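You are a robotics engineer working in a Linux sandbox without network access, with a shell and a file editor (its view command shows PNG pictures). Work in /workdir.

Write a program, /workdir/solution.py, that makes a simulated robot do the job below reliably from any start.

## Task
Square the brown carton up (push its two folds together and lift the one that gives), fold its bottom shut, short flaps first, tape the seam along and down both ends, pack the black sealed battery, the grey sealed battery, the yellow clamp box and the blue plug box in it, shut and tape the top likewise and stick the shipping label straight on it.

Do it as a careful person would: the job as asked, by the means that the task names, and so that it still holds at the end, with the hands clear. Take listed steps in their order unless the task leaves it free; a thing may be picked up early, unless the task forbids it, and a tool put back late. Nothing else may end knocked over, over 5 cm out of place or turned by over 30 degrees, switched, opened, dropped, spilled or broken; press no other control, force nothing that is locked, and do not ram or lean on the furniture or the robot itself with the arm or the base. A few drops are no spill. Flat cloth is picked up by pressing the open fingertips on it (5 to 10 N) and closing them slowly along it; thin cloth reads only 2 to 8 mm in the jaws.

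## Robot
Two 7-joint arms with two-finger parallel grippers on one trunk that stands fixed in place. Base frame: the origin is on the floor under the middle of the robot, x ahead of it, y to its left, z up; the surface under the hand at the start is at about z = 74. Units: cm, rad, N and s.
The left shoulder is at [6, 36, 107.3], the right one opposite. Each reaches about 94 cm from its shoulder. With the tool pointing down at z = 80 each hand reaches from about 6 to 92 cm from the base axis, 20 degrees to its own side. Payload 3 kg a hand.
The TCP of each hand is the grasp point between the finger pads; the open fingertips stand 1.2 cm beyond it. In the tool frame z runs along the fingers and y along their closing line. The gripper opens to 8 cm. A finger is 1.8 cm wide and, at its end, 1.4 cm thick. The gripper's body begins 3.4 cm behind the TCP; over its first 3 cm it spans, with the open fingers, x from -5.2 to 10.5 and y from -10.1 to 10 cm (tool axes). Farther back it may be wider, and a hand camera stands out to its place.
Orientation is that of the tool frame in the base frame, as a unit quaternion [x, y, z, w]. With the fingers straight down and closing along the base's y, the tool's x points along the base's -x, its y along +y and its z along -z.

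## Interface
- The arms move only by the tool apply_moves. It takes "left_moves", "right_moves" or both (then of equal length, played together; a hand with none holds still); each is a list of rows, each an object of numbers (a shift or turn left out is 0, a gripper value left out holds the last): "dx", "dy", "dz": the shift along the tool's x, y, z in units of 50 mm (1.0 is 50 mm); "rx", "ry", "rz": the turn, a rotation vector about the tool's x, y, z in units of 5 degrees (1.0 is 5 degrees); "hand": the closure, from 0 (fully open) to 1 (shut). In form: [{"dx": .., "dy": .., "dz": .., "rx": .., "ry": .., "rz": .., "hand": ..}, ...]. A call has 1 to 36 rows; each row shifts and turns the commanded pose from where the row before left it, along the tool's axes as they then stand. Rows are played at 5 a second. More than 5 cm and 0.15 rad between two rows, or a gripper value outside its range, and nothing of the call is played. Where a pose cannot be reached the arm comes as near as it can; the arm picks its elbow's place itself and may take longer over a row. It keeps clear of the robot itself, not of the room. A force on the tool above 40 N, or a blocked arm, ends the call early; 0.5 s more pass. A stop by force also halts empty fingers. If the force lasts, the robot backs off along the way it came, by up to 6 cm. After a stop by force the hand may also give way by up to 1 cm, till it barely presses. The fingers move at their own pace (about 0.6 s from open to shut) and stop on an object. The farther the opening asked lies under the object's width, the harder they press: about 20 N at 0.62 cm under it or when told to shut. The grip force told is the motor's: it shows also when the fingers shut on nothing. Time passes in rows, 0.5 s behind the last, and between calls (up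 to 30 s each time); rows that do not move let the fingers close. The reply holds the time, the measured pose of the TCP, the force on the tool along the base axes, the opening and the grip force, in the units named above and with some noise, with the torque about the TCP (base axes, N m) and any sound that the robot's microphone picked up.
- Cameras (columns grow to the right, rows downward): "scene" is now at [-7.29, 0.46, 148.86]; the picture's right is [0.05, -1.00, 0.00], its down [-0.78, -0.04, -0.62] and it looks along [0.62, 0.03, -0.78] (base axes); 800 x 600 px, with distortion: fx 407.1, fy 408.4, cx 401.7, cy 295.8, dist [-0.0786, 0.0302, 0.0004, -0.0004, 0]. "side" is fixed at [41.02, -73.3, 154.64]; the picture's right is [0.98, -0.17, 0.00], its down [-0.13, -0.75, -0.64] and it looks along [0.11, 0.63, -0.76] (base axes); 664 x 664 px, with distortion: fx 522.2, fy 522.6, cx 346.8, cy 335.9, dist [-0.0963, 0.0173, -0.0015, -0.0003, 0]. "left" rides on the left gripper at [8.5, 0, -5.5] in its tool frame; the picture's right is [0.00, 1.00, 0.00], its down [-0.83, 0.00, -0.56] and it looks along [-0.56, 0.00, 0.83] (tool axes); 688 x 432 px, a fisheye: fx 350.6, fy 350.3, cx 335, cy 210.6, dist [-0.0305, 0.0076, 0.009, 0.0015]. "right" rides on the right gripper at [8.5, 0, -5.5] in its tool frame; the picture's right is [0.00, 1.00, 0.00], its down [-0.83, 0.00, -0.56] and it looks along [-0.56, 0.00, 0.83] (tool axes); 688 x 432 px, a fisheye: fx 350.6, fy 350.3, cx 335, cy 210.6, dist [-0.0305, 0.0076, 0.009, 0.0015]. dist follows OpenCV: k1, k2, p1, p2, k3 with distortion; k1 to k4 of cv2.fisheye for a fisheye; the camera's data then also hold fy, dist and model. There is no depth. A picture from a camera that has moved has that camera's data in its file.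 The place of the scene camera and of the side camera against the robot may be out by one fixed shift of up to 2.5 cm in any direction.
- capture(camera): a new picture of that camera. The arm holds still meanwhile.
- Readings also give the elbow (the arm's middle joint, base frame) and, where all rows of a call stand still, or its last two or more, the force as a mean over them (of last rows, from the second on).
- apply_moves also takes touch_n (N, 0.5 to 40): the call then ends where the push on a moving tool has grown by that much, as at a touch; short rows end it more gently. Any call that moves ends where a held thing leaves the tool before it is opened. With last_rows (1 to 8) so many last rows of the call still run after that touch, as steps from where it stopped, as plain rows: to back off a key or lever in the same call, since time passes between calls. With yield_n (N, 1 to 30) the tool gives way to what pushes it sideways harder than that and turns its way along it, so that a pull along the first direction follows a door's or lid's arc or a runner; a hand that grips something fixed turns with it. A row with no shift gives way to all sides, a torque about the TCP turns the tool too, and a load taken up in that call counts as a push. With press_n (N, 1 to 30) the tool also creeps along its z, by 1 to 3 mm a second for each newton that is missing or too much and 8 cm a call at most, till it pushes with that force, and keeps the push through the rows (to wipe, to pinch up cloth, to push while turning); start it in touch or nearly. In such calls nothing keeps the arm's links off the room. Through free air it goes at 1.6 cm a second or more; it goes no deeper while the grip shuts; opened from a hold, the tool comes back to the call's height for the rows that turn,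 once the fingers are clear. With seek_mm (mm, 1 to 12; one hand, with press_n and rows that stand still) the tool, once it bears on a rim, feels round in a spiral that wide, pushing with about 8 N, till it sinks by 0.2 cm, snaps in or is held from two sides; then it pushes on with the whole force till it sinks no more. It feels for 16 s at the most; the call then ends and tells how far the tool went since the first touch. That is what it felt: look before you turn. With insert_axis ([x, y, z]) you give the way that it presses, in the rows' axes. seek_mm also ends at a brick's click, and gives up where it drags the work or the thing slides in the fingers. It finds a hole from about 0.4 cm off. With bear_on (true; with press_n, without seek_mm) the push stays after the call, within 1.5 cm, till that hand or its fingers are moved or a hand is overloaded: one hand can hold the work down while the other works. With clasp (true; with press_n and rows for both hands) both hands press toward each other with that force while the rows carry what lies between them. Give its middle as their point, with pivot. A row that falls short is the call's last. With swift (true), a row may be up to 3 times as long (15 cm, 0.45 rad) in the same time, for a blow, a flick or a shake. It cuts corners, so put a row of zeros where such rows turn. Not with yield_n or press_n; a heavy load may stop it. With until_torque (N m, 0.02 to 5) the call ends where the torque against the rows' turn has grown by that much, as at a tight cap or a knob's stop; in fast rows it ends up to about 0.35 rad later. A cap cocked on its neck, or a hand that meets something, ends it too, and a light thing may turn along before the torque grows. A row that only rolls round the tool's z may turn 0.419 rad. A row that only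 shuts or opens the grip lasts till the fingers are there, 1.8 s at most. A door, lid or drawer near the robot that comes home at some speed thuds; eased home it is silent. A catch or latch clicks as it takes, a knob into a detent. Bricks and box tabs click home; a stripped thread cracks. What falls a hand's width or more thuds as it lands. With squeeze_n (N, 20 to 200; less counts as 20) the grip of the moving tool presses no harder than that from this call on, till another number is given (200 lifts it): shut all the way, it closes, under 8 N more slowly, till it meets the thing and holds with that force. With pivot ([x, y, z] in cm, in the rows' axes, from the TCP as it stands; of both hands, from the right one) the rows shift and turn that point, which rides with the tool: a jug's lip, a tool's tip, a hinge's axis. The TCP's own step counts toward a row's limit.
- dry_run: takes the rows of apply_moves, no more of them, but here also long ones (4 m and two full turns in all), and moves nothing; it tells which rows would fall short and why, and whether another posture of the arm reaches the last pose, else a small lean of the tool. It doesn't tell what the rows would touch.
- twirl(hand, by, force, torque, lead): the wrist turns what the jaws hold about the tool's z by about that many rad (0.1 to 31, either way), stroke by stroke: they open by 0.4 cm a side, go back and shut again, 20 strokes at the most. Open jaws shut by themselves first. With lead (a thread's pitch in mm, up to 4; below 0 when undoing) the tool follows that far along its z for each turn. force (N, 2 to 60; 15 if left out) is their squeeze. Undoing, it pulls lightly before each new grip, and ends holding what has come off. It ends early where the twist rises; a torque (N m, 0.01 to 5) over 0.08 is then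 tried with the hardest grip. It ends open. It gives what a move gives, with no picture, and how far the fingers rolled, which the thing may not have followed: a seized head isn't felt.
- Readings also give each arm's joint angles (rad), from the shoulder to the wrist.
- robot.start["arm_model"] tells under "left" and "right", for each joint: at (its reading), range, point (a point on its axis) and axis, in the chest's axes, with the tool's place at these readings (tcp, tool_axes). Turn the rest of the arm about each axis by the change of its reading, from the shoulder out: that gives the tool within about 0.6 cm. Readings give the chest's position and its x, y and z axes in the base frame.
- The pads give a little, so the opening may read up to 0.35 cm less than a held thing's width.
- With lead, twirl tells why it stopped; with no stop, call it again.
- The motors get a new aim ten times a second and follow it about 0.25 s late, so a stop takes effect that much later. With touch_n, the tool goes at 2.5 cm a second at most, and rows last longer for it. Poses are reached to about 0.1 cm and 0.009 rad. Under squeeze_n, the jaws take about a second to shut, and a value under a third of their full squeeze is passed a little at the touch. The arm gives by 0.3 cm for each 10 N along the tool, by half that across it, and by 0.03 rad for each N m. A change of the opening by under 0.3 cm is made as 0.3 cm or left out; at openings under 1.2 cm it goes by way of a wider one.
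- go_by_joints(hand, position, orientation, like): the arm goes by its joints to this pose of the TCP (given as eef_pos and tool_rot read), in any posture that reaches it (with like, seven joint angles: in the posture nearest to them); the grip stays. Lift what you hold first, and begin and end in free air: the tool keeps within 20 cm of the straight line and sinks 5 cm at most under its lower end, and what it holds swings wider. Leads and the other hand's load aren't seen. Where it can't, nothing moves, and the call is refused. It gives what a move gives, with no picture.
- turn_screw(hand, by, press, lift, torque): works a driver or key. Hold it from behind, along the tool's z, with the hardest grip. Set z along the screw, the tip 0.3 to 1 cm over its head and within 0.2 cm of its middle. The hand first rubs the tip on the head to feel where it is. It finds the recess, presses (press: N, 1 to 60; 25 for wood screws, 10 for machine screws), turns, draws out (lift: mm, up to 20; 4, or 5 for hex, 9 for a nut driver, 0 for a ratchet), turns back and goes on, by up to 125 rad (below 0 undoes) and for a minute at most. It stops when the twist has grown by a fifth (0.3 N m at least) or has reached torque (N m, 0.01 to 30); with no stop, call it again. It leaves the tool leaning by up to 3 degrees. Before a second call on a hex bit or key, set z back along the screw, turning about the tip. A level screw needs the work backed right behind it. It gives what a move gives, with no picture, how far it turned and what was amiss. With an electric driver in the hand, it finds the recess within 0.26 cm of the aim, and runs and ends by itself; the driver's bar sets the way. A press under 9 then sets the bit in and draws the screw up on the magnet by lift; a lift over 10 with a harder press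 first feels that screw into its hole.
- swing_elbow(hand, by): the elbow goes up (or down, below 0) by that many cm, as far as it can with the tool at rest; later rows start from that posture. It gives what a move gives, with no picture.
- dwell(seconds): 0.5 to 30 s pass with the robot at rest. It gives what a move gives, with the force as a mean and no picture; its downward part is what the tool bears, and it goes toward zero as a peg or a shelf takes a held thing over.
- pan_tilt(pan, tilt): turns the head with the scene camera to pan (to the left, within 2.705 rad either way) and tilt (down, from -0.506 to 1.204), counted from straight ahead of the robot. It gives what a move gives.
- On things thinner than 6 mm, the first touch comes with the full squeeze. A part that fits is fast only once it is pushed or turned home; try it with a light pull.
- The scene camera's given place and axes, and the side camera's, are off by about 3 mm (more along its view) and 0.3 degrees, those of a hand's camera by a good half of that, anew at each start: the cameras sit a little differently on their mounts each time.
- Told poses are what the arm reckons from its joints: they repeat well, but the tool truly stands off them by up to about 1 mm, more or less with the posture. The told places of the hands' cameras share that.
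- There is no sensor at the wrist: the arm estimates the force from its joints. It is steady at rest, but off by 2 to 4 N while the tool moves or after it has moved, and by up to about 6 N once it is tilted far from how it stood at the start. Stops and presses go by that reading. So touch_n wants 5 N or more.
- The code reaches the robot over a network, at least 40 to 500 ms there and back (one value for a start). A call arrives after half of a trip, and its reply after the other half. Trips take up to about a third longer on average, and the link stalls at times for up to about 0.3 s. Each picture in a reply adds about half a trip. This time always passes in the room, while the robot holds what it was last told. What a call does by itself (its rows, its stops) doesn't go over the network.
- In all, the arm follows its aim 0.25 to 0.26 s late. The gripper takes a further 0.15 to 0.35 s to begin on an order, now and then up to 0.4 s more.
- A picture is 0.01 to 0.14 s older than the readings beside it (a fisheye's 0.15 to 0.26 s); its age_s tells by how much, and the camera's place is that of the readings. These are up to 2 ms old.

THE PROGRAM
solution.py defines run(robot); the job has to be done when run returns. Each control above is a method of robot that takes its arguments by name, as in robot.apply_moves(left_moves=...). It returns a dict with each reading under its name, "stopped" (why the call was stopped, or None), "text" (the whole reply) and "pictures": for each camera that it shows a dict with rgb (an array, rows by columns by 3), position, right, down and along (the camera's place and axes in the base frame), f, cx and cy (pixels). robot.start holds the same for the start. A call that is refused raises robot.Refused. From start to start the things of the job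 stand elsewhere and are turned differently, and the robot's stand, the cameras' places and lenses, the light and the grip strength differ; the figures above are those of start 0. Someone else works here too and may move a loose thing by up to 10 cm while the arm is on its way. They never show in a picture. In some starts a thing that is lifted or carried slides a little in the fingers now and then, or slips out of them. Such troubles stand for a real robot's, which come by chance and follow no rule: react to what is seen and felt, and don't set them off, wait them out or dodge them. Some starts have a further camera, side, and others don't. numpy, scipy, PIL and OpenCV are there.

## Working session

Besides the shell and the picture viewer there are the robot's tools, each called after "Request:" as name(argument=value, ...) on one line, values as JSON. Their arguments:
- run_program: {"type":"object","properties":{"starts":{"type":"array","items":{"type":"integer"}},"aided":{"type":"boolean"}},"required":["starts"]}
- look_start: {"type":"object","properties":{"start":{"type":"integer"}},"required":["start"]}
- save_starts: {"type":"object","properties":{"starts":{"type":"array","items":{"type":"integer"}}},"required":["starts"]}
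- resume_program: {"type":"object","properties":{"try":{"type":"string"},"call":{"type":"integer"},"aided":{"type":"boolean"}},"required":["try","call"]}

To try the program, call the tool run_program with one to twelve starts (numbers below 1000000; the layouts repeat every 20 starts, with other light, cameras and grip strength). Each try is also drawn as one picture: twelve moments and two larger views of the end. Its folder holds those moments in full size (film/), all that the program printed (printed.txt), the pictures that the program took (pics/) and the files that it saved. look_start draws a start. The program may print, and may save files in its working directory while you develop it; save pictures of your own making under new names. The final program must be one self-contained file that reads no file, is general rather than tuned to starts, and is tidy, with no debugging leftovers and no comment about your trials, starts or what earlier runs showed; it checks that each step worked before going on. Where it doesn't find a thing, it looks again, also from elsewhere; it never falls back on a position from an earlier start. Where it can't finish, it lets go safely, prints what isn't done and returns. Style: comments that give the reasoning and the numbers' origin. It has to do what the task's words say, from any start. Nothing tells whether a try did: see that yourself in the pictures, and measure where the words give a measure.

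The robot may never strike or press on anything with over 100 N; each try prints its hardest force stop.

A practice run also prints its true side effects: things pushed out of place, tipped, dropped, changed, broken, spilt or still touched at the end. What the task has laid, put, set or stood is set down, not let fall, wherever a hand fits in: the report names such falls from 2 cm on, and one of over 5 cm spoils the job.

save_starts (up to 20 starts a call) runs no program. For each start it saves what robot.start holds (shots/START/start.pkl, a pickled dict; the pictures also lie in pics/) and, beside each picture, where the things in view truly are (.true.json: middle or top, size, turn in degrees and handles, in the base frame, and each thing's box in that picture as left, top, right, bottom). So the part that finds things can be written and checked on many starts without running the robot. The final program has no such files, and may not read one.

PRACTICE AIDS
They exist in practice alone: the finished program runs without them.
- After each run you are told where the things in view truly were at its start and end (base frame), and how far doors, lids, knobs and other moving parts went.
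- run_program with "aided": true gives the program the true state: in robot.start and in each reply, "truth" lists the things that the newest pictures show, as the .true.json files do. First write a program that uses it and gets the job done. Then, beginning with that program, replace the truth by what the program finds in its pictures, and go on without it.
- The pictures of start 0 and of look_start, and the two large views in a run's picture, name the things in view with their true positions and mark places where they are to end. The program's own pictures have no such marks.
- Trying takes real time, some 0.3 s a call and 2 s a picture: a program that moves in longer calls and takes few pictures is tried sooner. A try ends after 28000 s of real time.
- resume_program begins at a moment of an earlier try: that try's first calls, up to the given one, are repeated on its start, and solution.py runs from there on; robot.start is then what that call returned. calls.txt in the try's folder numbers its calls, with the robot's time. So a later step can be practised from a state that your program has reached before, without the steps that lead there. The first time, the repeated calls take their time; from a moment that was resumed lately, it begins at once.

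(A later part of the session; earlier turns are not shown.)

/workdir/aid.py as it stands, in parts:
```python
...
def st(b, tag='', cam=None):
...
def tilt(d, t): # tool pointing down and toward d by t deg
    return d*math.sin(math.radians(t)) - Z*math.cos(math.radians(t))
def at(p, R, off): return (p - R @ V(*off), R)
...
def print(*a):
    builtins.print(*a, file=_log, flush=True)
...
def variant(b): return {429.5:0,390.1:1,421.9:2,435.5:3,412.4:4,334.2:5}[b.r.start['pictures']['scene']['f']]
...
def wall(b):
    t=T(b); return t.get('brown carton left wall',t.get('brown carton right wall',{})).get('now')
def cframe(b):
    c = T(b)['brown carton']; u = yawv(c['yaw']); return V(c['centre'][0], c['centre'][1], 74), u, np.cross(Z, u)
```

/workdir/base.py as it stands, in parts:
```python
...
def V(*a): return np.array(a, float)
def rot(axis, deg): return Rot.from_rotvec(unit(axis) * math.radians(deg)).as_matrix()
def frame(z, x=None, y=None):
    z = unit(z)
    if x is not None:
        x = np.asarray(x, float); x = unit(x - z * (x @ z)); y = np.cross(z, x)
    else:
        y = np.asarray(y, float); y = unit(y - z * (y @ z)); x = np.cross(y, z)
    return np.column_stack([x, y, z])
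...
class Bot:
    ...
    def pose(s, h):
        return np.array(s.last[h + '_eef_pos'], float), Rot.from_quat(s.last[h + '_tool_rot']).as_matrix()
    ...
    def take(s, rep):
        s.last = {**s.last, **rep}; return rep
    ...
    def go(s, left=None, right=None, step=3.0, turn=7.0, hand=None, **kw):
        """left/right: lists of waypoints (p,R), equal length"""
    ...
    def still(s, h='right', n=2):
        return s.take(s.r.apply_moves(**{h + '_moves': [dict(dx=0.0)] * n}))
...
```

```bash
cd /workdir; for d in $(ls -d runs/* | tail -2); do echo == $d; cut -c1-150 $d/log.txt; done
```

```text
== runs/012_start13
press C[36.8, 6.6, 74.2] y-91 t0 lw=2 rw=2 | [0.8, -1.1, 1.1] [0.6, 0.2, 0.9] stopped in row 2 (left hand): the force on the too
 t=28.0 l [36.7, 6.59, 76.56] F[0.8, -1.1, 1.1] g8.00 r [49.98, -29.99, 99.99] F[0.6, 0.2, 0.9] g8.00 stopped in row 2 (left hand): the force on the t
press C[36.8, 6.6, 74.2] y-91 t0 lw=2 rw=2 | [-0.3, -0.1, 3.8] [0.6, 0.2, 0.8] 
drag 25 C[49.7, 6.9, 74.2] y-82 t0 lw=2 rw=2 | [-1.9, 0.3, 5.6] [0.7, -1.1, 0.8] 
drag 0 C[48.2, 6.7, 74.2] y-86 t0 lw=2 rw=2 | [2.4, -0.6, 5.0] [1.2, -2.3, 0.3] 
down C[48.2, 6.7, 74.2] y-86 t0 lw=2 rw=2 | [0.9, -0.5, 0.1] [0.5, -2.2, 1.4] 
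 t=40.7 l [47.21, 19.93, 75.37] F[0.9, -0.5, 0.1] g3.99 r [50.41, -24.25, 75.81] F[0.5, -2.2, 1.4] g3.99 
touch C[48.2, 7.2, 74.2] y-86 t0 lw=2 rw=2 | [1.0, -1.5, -0.2] [1.2, -1.5, 0.6] stopped in row 8 (right hand): the force on the to
 t=42.9 l [47.24, 20.16, 75.34] F[1.0, -1.5, -0.2] g3.99 r [50.31, -23.03, 75.84] F[1.2, -1.5, 0.6] g3.99 stopped in row 8 (right hand): the force on 
a0 28.48069239574285
(2, 0, -0.4) C[48.1, 7.4, 74.2] y-86 t0 lw=2 rw=2 | [0.7, 3.3, 0.3] [1.5, -7.4, 0.3] 
(4, 0.5, -0.7) C[48.1, 7.5, 74.4] y-86 t1 lw=2 rw=2 | [0.5, 6.7, 0.7] [0.7, -10.9, -0.5] 
(8, 1, -0.7) C[48.1, 7.5, 74.7] y-86 t2 lw=4 rw=4 | [-0.2, 8.1, 1.6] [0.1, -9.8, -1.0] 
(14, 2, -0.6) C[48.1, 7.6, 74.9] y-86 t3 lw=10 rw=10 | [0.1, 8.3, 0.6] [0.0, -10.0, 0.0] 
(22, 2, -0.4) C[48.1, 7.5, 74.9] y-86 t4 lw=17 rw=17 | [0.2, 8.1, 0.5] [0.8, -9.3, -0.3] 
(30, 2, -0.3) C[48.1, 7.3, 74.6] y-86 t2 lw=29 rw=29 | [-1.2, 4.2, 1.1] [1.9, -6.6, 0.1] 
40 C[48.1, 7.2, 74.7] y-86 t1 lw=41 rw=41 | [-0.5, 2.3, 0.7] [2.7, -5.4, 0.1] 
50 C[48.1, 7.1, 74.7] y-86 t0 lw=53 rw=53 | [0.6, 1.1, -1.1] [1.3, -4.9, 0.6] 
60 C[48.1, 7.2, 74.9] y-86 t1 lw=63 rw=63 | [1.3, 0.9, -0.3] [2.1, -4.6, -0.4] 
70 C[48.1, 7.2, 74.9] y-86 t1 lw=74 rw=74 | [1.1, 0.9, -0.9] [1.0, -4.6, 0.6] 
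80 C[48.1, 7.2, 75.0] y-86 t2 lw=84 rw=84 | [2.3, 0.9, -0.9] [0.1, -4.5, 1.9] 
back 70 C[48.1, 7.2, 74.8] y-86 t3 lw=73 rw=73 | [2.4, 1.4, -0.8] [0.8, -1.6, 1.1] 
back 60 C[48.1, 7.2, 74.7] y-86 t3 lw=63 rw=63 | [2.4, 0.7, -0.4] [1.2, -1.3, 0.1] 
back 50 C[48.1, 7.2, 74.7] y-86 t3 lw=23 rw=23 | [2.1, 0.5, -0.7] [1.4, -0.1, 0.4] 
back 40 C[48.1, 7.2, 74.7] y-86 t3 lw=23 rw=23 | [2.1, 0.6, -0.2] [0.9, -1.5, 1.8] 
left up C[48.4, 5.3, 74.2] y-86 t0 lw=2 rw=2 | [3.5, 5.6, 13.6] [1.3, -1.3, -0.3] 
top 90 C[47.7, 14.7, 74.2] y-86 t0 lw=2 rw=2 | [1.9, -4.7, 15.5] [0.6, -3.9, 0.0] 
back 78 C[47.8, 14.1, 74.2] y-86 t0 lw=2 rw=2 | [2.7, 3.4, 12.8] [1.5, -1.2, 1.1] 
back 66 C[47.8, 13.1, 74.2] y-86 t0 lw=2 rw=2 | [2.5, 3.7, 15.2] [1.2, -0.2, 0.9] 
back 54 C[48.0, 11.8, 74.2] y-86 t0 lw=2 rw=2 | [3.6, 5.0, 13.0] [1.0, -0.5, 1.7] 
back 42 C[48.1, 10.0, 74.2] y-86 t0 lw=2 rw=2 | [2.6, 4.8, 15.1] [0.5, -1.5, 0.4] 
top 105 C[47.5, 16.0, 74.2] y-86 t0 lw=2 rw=2 | [2.9, -5.8, 13.8] [2.2, -3.7, 1.3] 
back 93 C[47.7, 15.5, 74.2] y-86 t0 lw=2 rw=2 | [2.2, 4.8, 15.1] [0.6, -1.8, 0.6] 
back 81 C[47.7, 14.4, 74.2] y-86 t0 lw=2 rw=2 | [2.2, 4.9, 14.0] [0.2, -0.8, 0.9] 
back 69 C[47.8, 13.4, 74.2] y-86 t0 lw=2 rw=2 | [1.4, 5.9, 14.1] [1.4, -1.2, -0.5] 
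back 57 C[48.0, 12.1, 74.2] y-86 t0 lw=2 rw=2 | [2.9, 4.1, 13.5] [2.9, -2.4, 1.0] 
top 118 C[47.5, 17.3, 74.2] y-86 t0 lw=2 rw=2 | [2.3, -5.4, 12.9] [0.6, -2.2, 1.7] 
back 106 C[47.6, 16.6, 74.2] y-86 t0 lw=2 rw=2 | [2.9, 4.9, 13.3] [0.3, -0.2, 1.1] 
back 94 C[47.7, 15.6, 74.2] y-86 t0 lw=2 rw=2 | [3.4, 3.9, 15.4] [1.5, -0.2, 0.8] 
back 82 C[47.8, 14.5, 74.2] y-86 t0 lw=2 rw=2 | [3.2, 4.3, 15.0] [0.5, -2.1, 0.4] 
back 70 C[47.9, 13.5, 74.2] y-86 t0 lw=2 rw=2 | [3.2, 3.9, 13.2] [1.1, -1.4, 1.4] 
dwell C[47.9, 13.5, 74.2] y-86 t0 lw=2 rw=2 | [3.5, 2.9, 13.4] [1.0, -1.3, 1.3] 
== runs/012_start33
 t=31.0 l [37.02, 14.57, 76.17] F[0.3, 0.4, 2.2] g8.01 r [36.53, -6.46, 76.73] F[-1.1, -0.6, 0.5] g8.01 stopped in row 4 (left hand): the force on the
 t=32.2 l [37.01, 14.56, 76.18] F[0.3, -0.5, 1.7] g8.01 r [36.52, -6.47, 76.59] F[-2.4, -1.4, 2.6] g8.01 stopped in row 2 (right hand): the force on t
drag 25 C[43.5, 5.2, 74.2] y-79 t0 lw=2 | [1.0, 0.7, 2.9] [-4.1, -2.2, 5.5] 
drag 0 C[44.6, 7.1, 74.2] y-96 t0 lw=2 | [-1.0, -1.7, 2.7] [3.0, 0.9, 4.0] 
down C[44.6, 7.1, 74.2] y-96 t0 lw=2 | [2.4, 1.0, 0.4] [0.2, -1.4, 1.0] 
 t=45.8 l [45.98, 20.3, 75.36] F[2.4, 1.0, 0.4] g3.99 r [41.36, -23.54, 75.82] F[0.2, -1.4, 1.0] g3.99 
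touch C[44.6, 7.7, 74.2] y-96 t0 lw=2 | [2.9, 0.5, -1.3] [-1.6, -2.9, 3.5] stopped in row 8 (right hand): the force on the to
 t=48.2 l [46.0, 20.56, 75.33] F[2.9, 0.5, -1.3] g3.99 r [41.54, -22.38, 75.81] F[-1.6, -2.9, 3.5] g3.99 stopped in row 8 (right hand): the force on t
a0 28.31813855139085
(2, 0, -0.4) C[44.6, 7.9, 74.2] y-96 t0 lw=2 | [0.7, 5.7, -1.4] [-0.3, -8.2, 2.2] 
(4, 0.5, -0.7) C[44.6, 8.1, 74.2] y-96 t0 lw=5 | [1.7, 8.5, 0.5] [-2.2, -11.2, -2.3] 
(8, 1, -0.7) C[44.6, 8.1, 74.2] y-96 t0 lw=10 | [2.1, 7.7, -0.1] [-1.1, -9.4, -0.8] 
(14, 2, -0.6) C[44.6, 8.0, 74.5] y-96 t2 lw=15 | [1.5, 7.6, -0.4] [-0.9, -11.4, -1.0] 
(22, 2, -0.4) C[44.6, 7.9, 74.5] y-96 t2 lw=22 | [1.3, 5.5, 0.0] [-1.4, -6.0, -1.5] 
(30, 2, -0.3) C[44.6, 7.8, 74.5] y-96 t2 lw=30 | [1.7, 3.8, -0.1] [-1.2, -4.6, -1.3] 
40 C[44.5, 7.7, 74.6] y-96 t1 lw=41 | [0.7, 3.8, -3.0] [1.1, -4.0, 1.1] 
50 C[44.6, 7.7, 74.8] y-96 t1 lw=51 | [-0.4, 0.5, -3.3] [0.4, -3.3, 1.2] 
60 C[44.6, 7.8, 74.9] y-96 t0 lw=62 | [1.0, -0.1, -1.7] [-0.2, -2.5, -0.4] 
70 C[44.6, 7.8, 75.0] y-96 t1 lw=73 | [1.0, 0.9, -2.1] [0.1, -5.1, -1.7] 
80 C[44.6, 7.7, 75.0] y-96 t2 lw=84 | [3.8, 0.4, -2.5] [-0.2, -3.2, 0.9] 
back 70 C[44.6, 7.8, 74.8] y-96 t3 lw=72 | [4.8, 1.8, -3.5] [-0.2, -0.7, 2.1] 
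back 60 C[44.6, 7.8, 74.7] y-96 t2 lw=22 | [4.3, -1.0, -1.7] [1.7, 0.8, -0.5] 
back 50 C[44.6, 7.8, 74.7] y-96 t2 lw=22 | [4.7, -0.6, -1.5] [1.5, 0.5, 0.8] 
back 40 C[44.6, 7.7, 74.7] y-96 t2 lw=22 | [2.1, -0.2, -1.6] [0.7, 0.7, -0.9] 
left up C[44.4, 5.9, 74.2] y-96 t0 lw=2 | [2.1, 4.4, 8.4] [0.5, 0.9, -1.8] 
top 115 C[45.7, 17.8, 74.2] y-96 t0 lw=2 | [0.0, -6.8, 12.3] [-1.5, -1.0, 0.8] 
dwell C[45.7, 17.8, 74.2] y-96 t0 lw=2 | [-0.3, -6.0, 12.6] [-1.6, -1.0, 0.8] 
back 103 C[45.6, 17.1, 74.2] y-96 t0 lw=2 | [3.7, 5.8, 9.6] [0.8, 0.9, 1.6] 
back 91 C[45.5, 16.2, 74.2] y-96 t0 lw=2 | [4.0, 5.7, 8.7] [0.5, 3.0, -1.4] 
back 79 C[45.4, 15.1, 74.2] y-96 t0 lw=2 | [2.3, 5.4, 8.7] [0.3, 3.1, -0.6] 
back 67 C[45.2, 14.1, 74.2] y-96 t0 lw=2 | [3.1, 4.7, 9.6] [0.8, 0.2, -0.4] 
top 115 C[45.6, 17.8, 74.2] y-96 t0 lw=2 | [2.5, -6.3, 11.2] [1.8, -1.5, -0.3] 
dwell C[45.6, 17.9, 74.2] y-96 t0 lw=2 | [2.4, -5.5, 11.0] [1.8, -1.4, -0.2] 
back 103 C[45.6, 17.2, 74.2] y-96 t0 lw=2 | [2.5, 3.8, 8.4] [1.2, 0.8, -0.3] 
back 91 C[45.5, 16.2, 74.2] y-96 t0 lw=2 | [3.1, 6.0, 8.4] [0.2, 1.4, 0.9] 
back 79 C[45.3, 15.1, 74.2] y-96 t0 lw=2 | [4.4, 2.9, 10.2] [-0.2, 0.4, 0.7] 
back 67 C[45.2, 14.1, 74.2] y-96 t0 lw=2 | [2.5, 6.3, 8.4] [0.8, 1.9, -2.0] 
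dwell C[45.2, 14.1, 74.2] y-96 t0 lw=2 | [-0.8, 5.8, 11.2] [0.8, 1.9, -2.0] 
```

View /workdir/runs/012_start33/film.png

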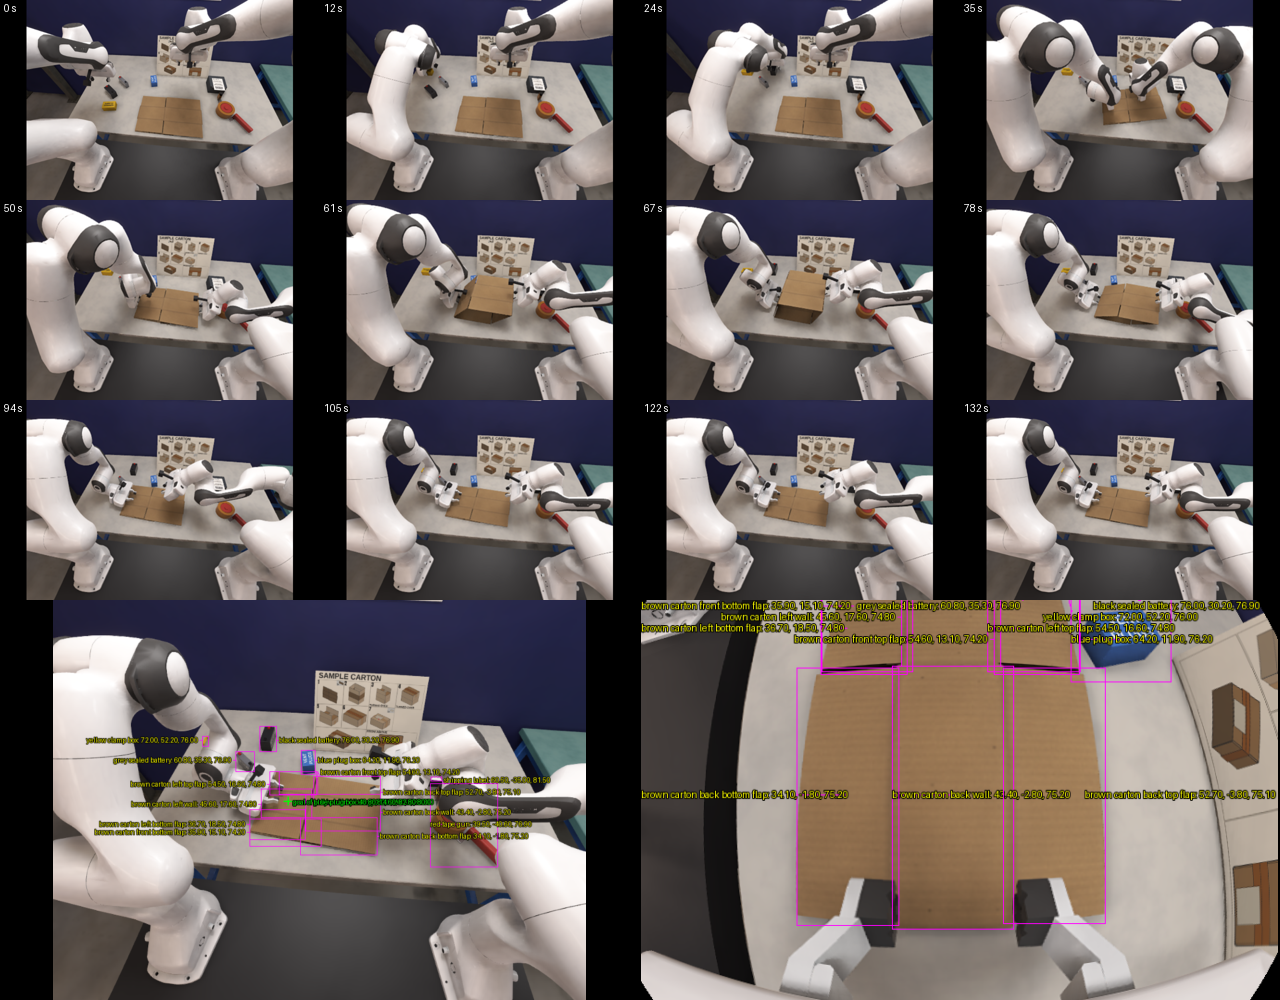

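```bash
cd /workdir; cat > e5.py <<'E'
def run(robot):
    b = Bot(robot); k = variant(b)
    o,u,v = cframe(b)
    def P(a, bb, h): return o + a*u + bb*v + h*Z
    def RR(t): return frame(tilt(-u, t), x=-u+.01*Z)
    def RL(t): return frame(tilt(u, t), x=u+.01*Z)
    C=(0.9,0,1.2); M=(0,0,1.2)
    def Lp(t,a=-12.1,h=.1): return at(P(a,0,h+1.8*math.sin(math.radians(t))), RL(t), C)
    b.go(left=[Lp(5,-12.6,8),Lp(5,-12.6,1.2)], right=[at(P(30.,0,9), RR(25), C),at(P(30.,0,2), RR(25), C)], hand=0.2, step=4, turn=8)
    b.go(left=Lp(5,-12.3), right=at(P(29.6,0,1.08), RR(25), C))
    b.go(right=at(P(27.5,0,1.08), RR(25), C), step=.25, touch_n=8); st(b,'touch')
    p,R=b.pose('right'); a0=(p+R@V(*C)-o)@u; print('a0',a0)
    A=a0-41.0
    def Rp(phi,th,dd=0,t=25,off=(0,0)):
        f=math.radians(phi); x,z=24+17*math.cos(f),17*math.sin(f); d=math.hypot(x,z)+dd; ps=math.atan2(z,x)+math.radians(th)
        return at(P(A+d*math.cos(ps)+off[0],0,.48+d*math.sin(ps)+off[1]),RR(t),C)
    b.go(right=[Rp(*a) for a in [(2,0,-.4),(4,.5,-.7),(8,1,-.7),(14,2,-.6),(22,2,-.4),(30,2,-.3)]], step=.5); st(b,30)
    if wall(b)<10: return
    ph=(40,50,60,70,80,86)
    b.go(left=[Lp(min(52,f-28),-12.5) for f in ph], right=[Rp(f,1.5,0,25+max(0,f-40)*.45) for f in ph], step=1.5, turn=5); st(b,86)
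    def Lw(s,phi,g,R,off=C):
        f=math.radians(phi); return at(P(A+s*math.cos(f)-(.35+g)*math.sin(f),0,.35+s*math.sin(f)+(.35+g)*math.cos(f)),R,off)
    def Rw(s,phi,g,R,off=C):
        f=math.radians(phi); return at(P(A+24+s*math.cos(f)+(.35+g)*math.sin(f),0,.35+s*math.sin(f)-(.35+g)*math.cos(f)),R,off)
    b.go(left=[Lw(1.4,88,.5,RL(52)),Lw(7,88,.5,RL(88))], right=[Rp(86,0,0.2,45)]*2, step=1.5, turn=6); st(b,'left up')
    if k==0:
        for top in (100,118):
            ph=[90,95]+list(range(100,top,6))+[top]
            b.go(left=[Lw(7,f,.1,RL(88)) for f in ph], right=[Rp(f,1,0,45) for f in ph], step=1.5); b.still('left',3); st(b,'top %d'%top)
            for f in range(top-5,68,-5):
                b.go(left=Lw(7,f,.1,RL(88)), right=Rp(f,0,0,45), step=1.5); b.still('left',3); st(b,'back %d'%f)
        b.take(robot.dwell(seconds=5)); st(b,'dwell')
        return
    def Lr(a): return rot(Y,a)@RL(90)
    b.go(left=[Lw(9,90,.5,rot(-u,-45)@RL(90),M),Lw(10.9,90,.5,rot(-u,-90)@RL(90),M)], step=2, turn=7); st(b,'left rolled')
    b.go(right=[Rp(90,0,0,50,(.9,0)),Rp(90,0,0,60,(.9,-1.2)),Rw(10.9,90,.5,RR(90),M)], step=1, turn=6); st(b,'right down')
    L,Rr=rot(-u,-90)@RL(90),RR(90)
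    for g in (0,-.25,-.45):
        b.go(left=Lw(10.9,90,g,L,M), right=Rw(10.9,90,g,Rr,M), step=.3); st(b,'squeeze %s'%g)
    l0,r0=b.cmd['left'],b.cmd['right']; c=P(A+12,0,8.85)
    def turn(p,a,h): Q=rot(-u,a); return (c+(h-8.85)*Z+Q@(p[0]-c),Q@p[1])
    for seq in ([(0,10.5),(15,13.7),(30,16),(45,17.4)],[(60,17.6),(75,16.8),(90,14.6)]):
        b.go(left=[turn(l0,*s) for s in seq], right=[turn(r0,*s) for s in seq], step=2.5, turn=5); st(b,'turn %s'%(seq[-1],))
    l1,r1=b.cmd['left'],b.cmd['right']
    def skew(p,a,sg):
        Q=rot(Z,a); tip=p[0]+1.2*p[1][:,2]; hinge=tip+.35*p[1][:,2]; return (hinge+Q@(p[0]-hinge),Q@p[1])
    if k>=2:
        for a in (12,25,12,0) if k==2 else (15,25,35,15,0):
            b.go(left=skew(l1,a,1), right=skew(r1,a,-1), turn=4); st(b,'skew %d'%a)
    b.go(left=(l1[0]-.9*Z,l1[1]), right=(r1[0]-.9*Z,r1[1]), step=.4); st(b,'down')
    b.go(left=(l1[0]-.9*Z-u*1.,l1[1]), right=(r1[0]-.9*Z+u*1.,r1[1]), step=.4); st(b,'release')
    b.go(left=(l1[0]-.9*Z-u*8,l1[1]), right=(r1[0]-.9*Z+u*8,r1[1]), step=2); st(b,'away')
    b.take(robot.dwell(seconds=3)); st(b,'dwell')
E
cat base.py camlib.py aid.py e5.py > solution.py
```

```text
(no output)
```

Request:
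run_program(starts=[13,33,53,73], aided=true)

```text
start 13: the program ran to its end; ended at 65 s after 41 calls; force stops 1, the hardest at 40 N; side effects: pk carton right is still touched; pk carton left is still touched; pk clamps is still touched; picture: runs/013_start13/film.png
truly, at the start (base frame, cm): brown carton middle [36.8, 6.6, 74.2], turned -91.0 degrees; black sealed battery middle [50.5, 41.9, 76.9], turned 51.0 degrees; brown carton inside top [32.3, 6.7, 82.8], turned -91.0 degrees; grey sealed battery middle [60.7, 35.0, 76.9], turned 50.0 degrees; yellow clamp box middle [38.6, 38.9, 76.0], turned 98.0 degrees; blue plug box middle [64.2, 11.9, 76.2], turned 13.0 degrees; shipping label middle [60.5, -35.0, 81.5], turned -90.0 degrees; brown carton back top flap middle [45.8, -10.5, 75.2], turned to 0.0 degrees (shut 90.0, open 0.0); carton leaflet middle [82.9, -10.0, 87.3], turned -90.0 degrees; brown carton front top flap middle [46.2, 6.4, 74.2], turned to 0.0 degrees (shut 90.0, open 0.0); brown carton right top flap middle [45.4, -14.1, 74.5], turned to -0.0 degrees (shut 90.0, open 0.0); brown carton left top flap middle [45.8, 10.0, 74.9], turned to 0.0 degrees (shut 90.0, open 0.0); brown carton back wall middle [36.4, -10.4, 75.2], turned to 178.0 degrees (shut 90.0, open 0.0); brown carton right wall middle [36.4, -13.9, 74.5], turned to 2.0 degrees (shut 90.0, open 0.0); brown carton left wall middle [36.8, 10.1, 74.9], turned to 2.0 degrees (shut 90.0, open 0.0); label feeder middle [63.1, -35.0, 77.7], turned -90.0 degrees
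truly, at the end (base frame, cm): brown carton middle [36.9, 6.9, 74.2], turned -91.0 degrees; black sealed battery middle [50.5, 41.9, 76.9], turned 51.0 degrees; brown carton inside top [32.4, 6.9, 82.9], turned -91.0 degrees; grey sealed battery middle [60.7, 35.0, 76.9], turned 50.0 degrees; yellow clamp box middle [38.4, 36.6, 76.4], turned 99.0 degrees; blue plug box middle [64.2, 11.9, 76.2], turned 13.0 degrees; shipping label middle [60.5, -35.0, 81.5], turned -90.0 degrees; brown carton left wall middle [37.0, 16.7, 82.6], turned to 74.1 degrees (shut 90.0, open 0.0); brown carton right wall middle [36.6, -7.6, 82.5], turned to 74.1 degrees (shut 90.0, open 0.0); brown carton left bottom flap middle [28.1, 16.9, 82.6], turned to 0.0 degrees (shut 90.0, open 0.0); brown carton left top flap middle [46.0, 16.6, 82.6], turned to 0.0 degrees (shut 90.0, open 0.0); brown carton right bottom flap middle [27.6, -7.5, 82.5], turned to -0.0 degrees (shut 90.0, open 0.0); brown carton right top flap middle [45.6, -7.8, 82.5], turned to -0.0 degrees (shut 90.0, open 0.0); brown carton back wall middle [36.8, 2.2, 90.9], turned to 105.9 degrees (shut 90.0, open 0.0); brown carton back bottom flap middle [27.4, 2.4, 90.9], turned to 0.0 degrees (shut 90.0, open 0.0); brown carton front bottom flap middle [27.5, 7.0, 74.2], turned to 0.2 degrees (shut 90.0, open 0.0)
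truly, parts that move: brown carton back top flap turns from 90 (shut) to 0 (open) degrees: 0 at the start, 0 to 0 on the way, 0 at the end; brown carton front top flap turns from 90 (shut) to 0 (open) degrees: 0 at the start, 0 to 0 on the way, 0 at the end; brown carton right top flap turns from 90 (shut) to 0 (open) degrees: -0 at the start, -0 to -0 on the way, -0 at the end; brown carton left top flap turns from 90 (shut) to 0 (open) degrees: 0 at the start, 0 to 0 on the way, 0 at the end; brown carton back wall turns from 90 (shut) to 0 (open) degrees: 178 at the start, 59.4 to 178 on the way, 105.9 at the end; brown carton right wall turns from 90 (shut) to 0 (open) degrees: 2 at the start, 2 to 120.6 on the way, 74.1 at the end; brown carton left wall turns from 90 (shut) to 0 (open) degrees: 2 at the start, 2 to 120.6 on the way, 74.1 at the end; brown carton left bottom flap turns from 90 (shut) to 0 (open) degrees: 0 at the start, 0 to 0 on the way, 0 at the end

start 33: the program ran to its end; ended at 44 s after 17 calls; force stops 1, the hardest at 59 N; side effects: none; picture: runs/013_start33/film.png
truly, at the start (base frame, cm): brown carton middle [36.8, 6.6, 74.2], turned -91.0 degrees; black sealed battery middle [50.5, 41.9, 76.9], turned 51.0 degrees; brown carton inside top [32.3, 6.7, 82.8], turned -91.0 degrees; grey sealed battery middle [60.7, 35.0, 76.9], turned 50.0 degrees; yellow clamp box middle [38.6, 38.9, 76.0], turned 98.0 degrees; blue plug box middle [64.2, 11.9, 76.2], turned 13.0 degrees; shipping label middle [60.5, -35.0, 81.5], turned -90.0 degrees; brown carton back top flap middle [45.8, -10.5, 75.2], turned to 0.0 degrees (shut 90.0, open 0.0); brown carton back wall middle [36.4, -10.4, 75.2], turned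 to 178.0 degrees (shut 90.0, open 0.0); brown carton front top flap middle [46.2, 6.4, 74.2], turned to 0.0 degrees (shut 90.0, open 0.0); carton leaflet middle [82.9, -10.0, 87.3], turned -90.0 degrees; brown carton left top flap middle [45.8, 10.0, 74.9], turned to 0.0 degrees (shut 90.0, open 0.0); label feeder middle [63.1, -35.0, 77.7], turned -90.0 degrees; brown carton left wall middle [36.8, 10.1, 74.9], turned to 2.0 degrees (shut 90.0, open 0.0); brown carton back bottom flap middle [27.1, -10.2, 75.2], turned to 0.0 degrees (shut 90.0, open 0.0); brown carton left bottom flap middle [27.8, 10.3, 74.9], turned to 0.0 degrees (shut 90.0, open 0.0)
truly, at the end (base frame, cm): brown carton middle [33.8, 12.8, 74.2], turned -86.0 degrees; black sealed battery middle [50.5, 41.9, 76.9], turned 51.0 degrees; brown carton inside top [29.4, 12.5, 82.8], turned -86.0 degrees; grey sealed battery middle [60.7, 35.0, 76.9], turned 50.0 degrees; yellow clamp box middle [41.5, 38.6, 76.0], turned 115.0 degrees; blue plug box middle [64.2, 11.9, 76.2], turned 13.0 degrees; shipping label middle [60.5, -35.0, 81.5], turned -90.0 degrees; brown carton right wall middle [35.1, -7.6, 75.6], turned to 9.8 degrees (shut 90.0, open 0.0); brown carton back wall middle [34.9, -3.9, 77.5], turned to 170.2 degrees (shut 90.0, open 0.0); brown carton right top flap middle [44.1, -7.0, 75.6], turned to 0.3 degrees (shut 90.0, open 0.0); brown carton back top flap middle [44.3, -3.3, 77.4], turned to 0.1 degrees (shut 90.0, open 0.0); brown carton left top flap middle [42.6, 17.0, 76.0], turned to 0.1 degrees (shut 90.0, open 0.0); brown carton left wall middle [33.6, 16.4, 76.0], turned to 9.8 degrees (shut 90.0, open 0.0); brown carton right bottom flap middle [26.2, -8.1, 75.6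], turned to 0.3 degrees (shut 90.0, open 0.0); brown carton back bottom flap middle [25.5, -4.5, 77.4], turned to 0.0 degrees (shut 90.0, open 0.0); brown carton front top flap middle [43.2, 13.4, 74.2], turned to 0.3 degrees (shut 90.0, open 0.0)
truly, parts that move: brown carton back top flap turns from 90 (shut) to 0 (open) degrees: 0 at the start, 0 to 0.1 on the way, 0.1 at the end; brown carton back wall turns from 90 (shut) to 0 (open) degrees: 178 at the start, 83.5 to 178 on the way, 170.2 at the end; brown carton front top flap turns from 90 (shut) to 0 (open) degrees: 0 at the start, 0 to 0.4 on the way, 0.3 at the end; brown carton left top flap turns from 90 (shut) to 0 (open) degrees: 0 at the start, 0 to 0.1 on the way, 0.1 at the end; brown carton left wall turns from 90 (shut) to 0 (open) degrees: 2 at the start, 2 to 96.5 on the way, 9.8 at the end; brown carton back bottom flap turns from 90 (shut) to 0 (open) degrees: 0 at the start, 0 to 0.1 on the way, 0 at the end; brown carton left bottom flap turns from 90 (shut) to 0 (open) degrees: 0 at the start, 0 to 0 on the way, 0 at the end; brown carton front bottom flap turns from 90 (shut) to 0 (open) degrees: 0 at the start, 0 to 1.4 on the way, 0.6 at the end

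start 53: the program ran to its end; ended at 46 s after 21 calls; force stops 2, the hardest at 51 N; side effects: pk carton right is still touched; picture: runs/013_start53/film.png
truly, at the start (base frame, cm): brown carton middle [36.8, 6.6, 74.2], turned -91.0 degrees; black sealed battery middle [50.5, 41.9, 76.9], turned 51.0 degrees; brown carton inside top [32.3, 6.7, 82.8], turned -91.0 degrees; grey sealed battery middle [60.7, 35.0, 76.9], turned 50.0 degrees; yellow clamp box middle [38.6, 38.9, 76.0], turned 98.0 degrees; blue plug box middle [64.2, 11.9, 76.2], turned 13.0 degrees; shipping label middle [60.5, -35.0, 81.5], turned -90.0 degrees; brown carton back top flap middle [45.8, -10.5, 75.2], turned to 0.0 degrees (shut 90.0, open 0.0); brown carton front top flap middle [46.2, 6.4, 74.2], turned to 0.0 degrees (shut 90.0, open 0.0); brown carton right top flap middle [45.4, -14.1, 74.5], turned to -0.0 degrees (shut 90.0, open 0.0); brown carton left top flap middle [45.8, 10.0, 74.9], turned to 0.0 degrees (shut 90.0, open 0.0); brown carton left wall middle [36.8, 10.1, 74.9], turned to 2.0 degrees (shut 90.0, open 0.0); brown carton back wall middle [36.4, -10.4, 75.2], turned to 178.0 degrees (shut 90.0, open 0.0); carton leaflet middle [82.9, -10.0, 87.3], turned -90.0 degrees; brown carton right wall middle [36.4, -13.9, 74.5], turned to 2.0 degrees (shut 90.0, open 0.0); brown carton left bottom flap middle [27.8, 10.3, 74.9], turned to 0.0 degrees (shut 90.0, open 0.0)
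truly, at the end (base frame, cm): brown carton middle [35.5, 11.1, 74.2], turned -83.0 degrees; black sealed battery middle [50.5, 41.9, 76.9], turned 51.0 degrees; brown carton inside top [31.1, 10.6, 82.8], turned -83.0 degrees; grey sealed battery middle [60.7, 35.0, 76.9], turned 50.0 degrees; yellow clamp box middle [41.3, 38.9, 76.0], turned 120.0 degrees; blue plug box middle [64.2, 11.9, 76.2], turned 13.0 degrees; shipping label middle [60.5, -35.0, 81.5], turned -90.0 degrees; brown carton right wall middle [37.7, -7.2, 79.9], turned to 41.5 degrees (shut 90.0, open 0.0); brown carton back wall middle [37.0, -1.5, 85.8], turned to 138.5 degrees (shut 90.0, open 0.0); brown carton left top flap middle [43.8, 18.0, 80.2], turned to -1.2 degrees (shut 90.0, open 0.0); brown carton right top flap middle [46.6, -6.2, 79.8], turned to -0.2 degrees (shut 90.0, open 0.0); brown carton right bottom flap middle [28.8, -8.3, 79.9], turned to -0.0 degrees (shut 90.0, open 0.0); brown carton left wall middle [34.9, 16.8, 80.1], turned to 41.5 degrees (shut 90.0, open 0.0); brown carton back top flap middle [46.3, -0.4, 85.8], turned to 0.0 degrees (shut 90.0, open 0.0); brown carton back bottom flap middle [27.7, -2.6, 85.8], turned to 0.3 degrees (shut 90.0, open 0.0); brown carton left bottom flap middle [25.9, 15.7, 80.1], turned to 1.2 degrees (shut 90.0, open 0.0)
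truly, parts that move: brown carton back top flap turns from 90 (shut) to 0 (open) degrees: 0 at the start, 0 to 0 on the way, 0 at the end; brown carton front top flap turns from 90 (shut) to 0 (open) degrees: 0 at the start, 0 to 6.2 on the way, 5.2 at the end; brown carton right top flap turns from 90 (shut) to 0 (open) degrees: -0 at the start, -0.2 to 1.6 on the way, -0.2 at the end; brown carton left top flap turns from 90 (shut) to 0 (open) degrees: 0 at the start, -1.3 to 0.4 on the way, -1.2 at the end; brown carton left wall turns from 90 (shut) to 0 (open) degrees: 2 at the start, 2 to 104 on the way, 41.5 at the end; brown carton back wall turns from 90 (shut) to 0 (open) degrees: 178 at the start, 76 to 178 on the way, 138.5 at the end; brown carton right wall turns from 90 (shut) to 0 (open) degrees: 2 at the start, 2 to 104 on the way, 41.5 at the end; brown carton left bottom flap turns from 90 (shut) to 0 (open) degrees: 0 at the start, 0 to 1.7 on the way, 1.2 at the end

start 73: the program ran to its end; ended at 54 s after 22 calls; force stops 0; side effects: none; picture: runs/013_start73/film.png
truly, at the start (base frame, cm): brown carton middle [36.8, 6.6, 74.2], turned -91.0 degrees; black sealed battery middle [50.5, 41.9, 76.9], turned 51.0 degrees; brown carton inside top [32.3, 6.7, 82.8], turned -91.0 degrees; grey sealed battery middle [60.7, 35.0, 76.9], turned 50.0 degrees; yellow clamp box middle [38.6, 38.9, 76.0], turned 98.0 degrees; blue plug box middle [64.2, 11.9, 76.2], turned 13.0 degrees; shipping label middle [60.5, -35.0, 81.5], turned -90.0 degrees; brown carton back top flap middle [45.8, -10.5, 75.2], turned to 0.0 degrees (shut 90.0, open 0.0); brown carton right top flap middle [45.4, -14.1, 74.5], turned to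 -0.0 degrees (shut 90.0, open 0.0); brown carton back wall middle [36.4, -10.4, 75.2], turned to 178.0 degrees (shut 90.0, open 0.0); brown carton right wall middle [36.4, -13.9, 74.5], turned to 2.0 degrees (shut 90.0, open 0.0); brown carton front top flap middle [46.2, 6.4, 74.2], turned to 0.0 degrees (shut 90.0, open 0.0); brown carton left top flap middle [45.8, 10.0, 74.9], turned to 0.0 degrees (shut 90.0, open 0.0); brown carton back bottom flap middle [27.1, -10.2, 75.2], turned to 0.0 degrees (shut 90.0, open 0.0); brown carton left wall middle [36.8, 10.1, 74.9], turned to 2.0 degrees (shut 90.0, open 0.0); brown carton right bottom flap middle [27.4, -13.7, 74.5], turned to -0.0 degrees (shut 90.0, open 0.0)
truly, at the end (base frame, cm): brown carton middle [35.2, 12.7, 74.2], turned -88.0 degrees; black sealed battery middle [50.5, 41.9, 76.9], turned 51.0 degrees; brown carton inside top [30.8, 12.6, 82.8], turned -88.0 degrees; grey sealed battery middle [60.7, 35.0, 76.9], turned 50.0 degrees; yellow clamp box middle [41.3, 38.5, 76.0], turned 115.0 degrees; blue plug box middle [64.2, 11.9, 76.2], turned 13.0 degrees; shipping label middle [60.5, -35.0, 81.5], turned -90.0 degrees; brown carton right wall middle [36.0, -7.7, 75.4], turned to 8.5 degrees (shut 90.0, open 0.0); brown carton back wall middle [35.9, -4.1, 77.1], turned to 171.5 degrees (shut 90.0, open 0.0); brown carton right top flap middle [45.0, -7.3, 75.4], turned to 0.2 degrees (shut 90.0, open 0.0); brown carton back top flap middle [45.2, -3.7, 77.1], turned to 0.1 degrees (shut 90.0, open 0.0); brown carton left top flap middle [44.1, 16.7, 75.8], turned to 0.2 degrees (shut 90.0, open 0.0); brown carton left wall middle [35.1, 16.4, 75.8], turned to 8.5 degrees (shut 90.0,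 open 0.0); brown carton right bottom flap middle [27.0, -8.0, 75.4], turned to 0.2 degrees (shut 90.0, open 0.0); brown carton back bottom flap middle [26.5, -4.4, 77.1], turned to 0.0 degrees (shut 90.0, open 0.0); brown carton front top flap middle [44.6, 13.1, 74.2], turned to 0.0 degrees (shut 90.0, open 0.0)
truly, parts that move: brown carton back top flap turns from 90 (shut) to 0 (open) degrees: 0 at the start, 0 to 0.1 on the way, 0.1 at the end; brown carton right top flap turns from 90 (shut) to 0 (open) degrees: -0 at the start, -0 to 0.2 on the way, 0.2 at the end; brown carton back wall turns from 90 (shut) to 0 (open) degrees: 178 at the start, 84.3 to 178 on the way, 171.5 at the end; brown carton right wall turns from 90 (shut) to 0 (open) degrees: 2 at the start, 2 to 95.7 on the way, 8.5 at the end; brown carton front top flap turns from 90 (shut) to 0 (open) degrees: 0 at the start, 0 to 0 on the way, 0 at the end; brown carton left top flap turns from 90 (shut) to 0 (open) degrees: 0 at the start, 0 to 0.2 on the way, 0.2 at the end; brown carton back bottom flap turns from 90 (shut) to 0 (open) degrees: 0 at the start, 0 to 0 on the way, 0 at the end; brown carton left wall turns from 90 (shut) to 0 (open) degrees: 2 at the start, 2 to 95.7 on the way, 8.5 at the end
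```

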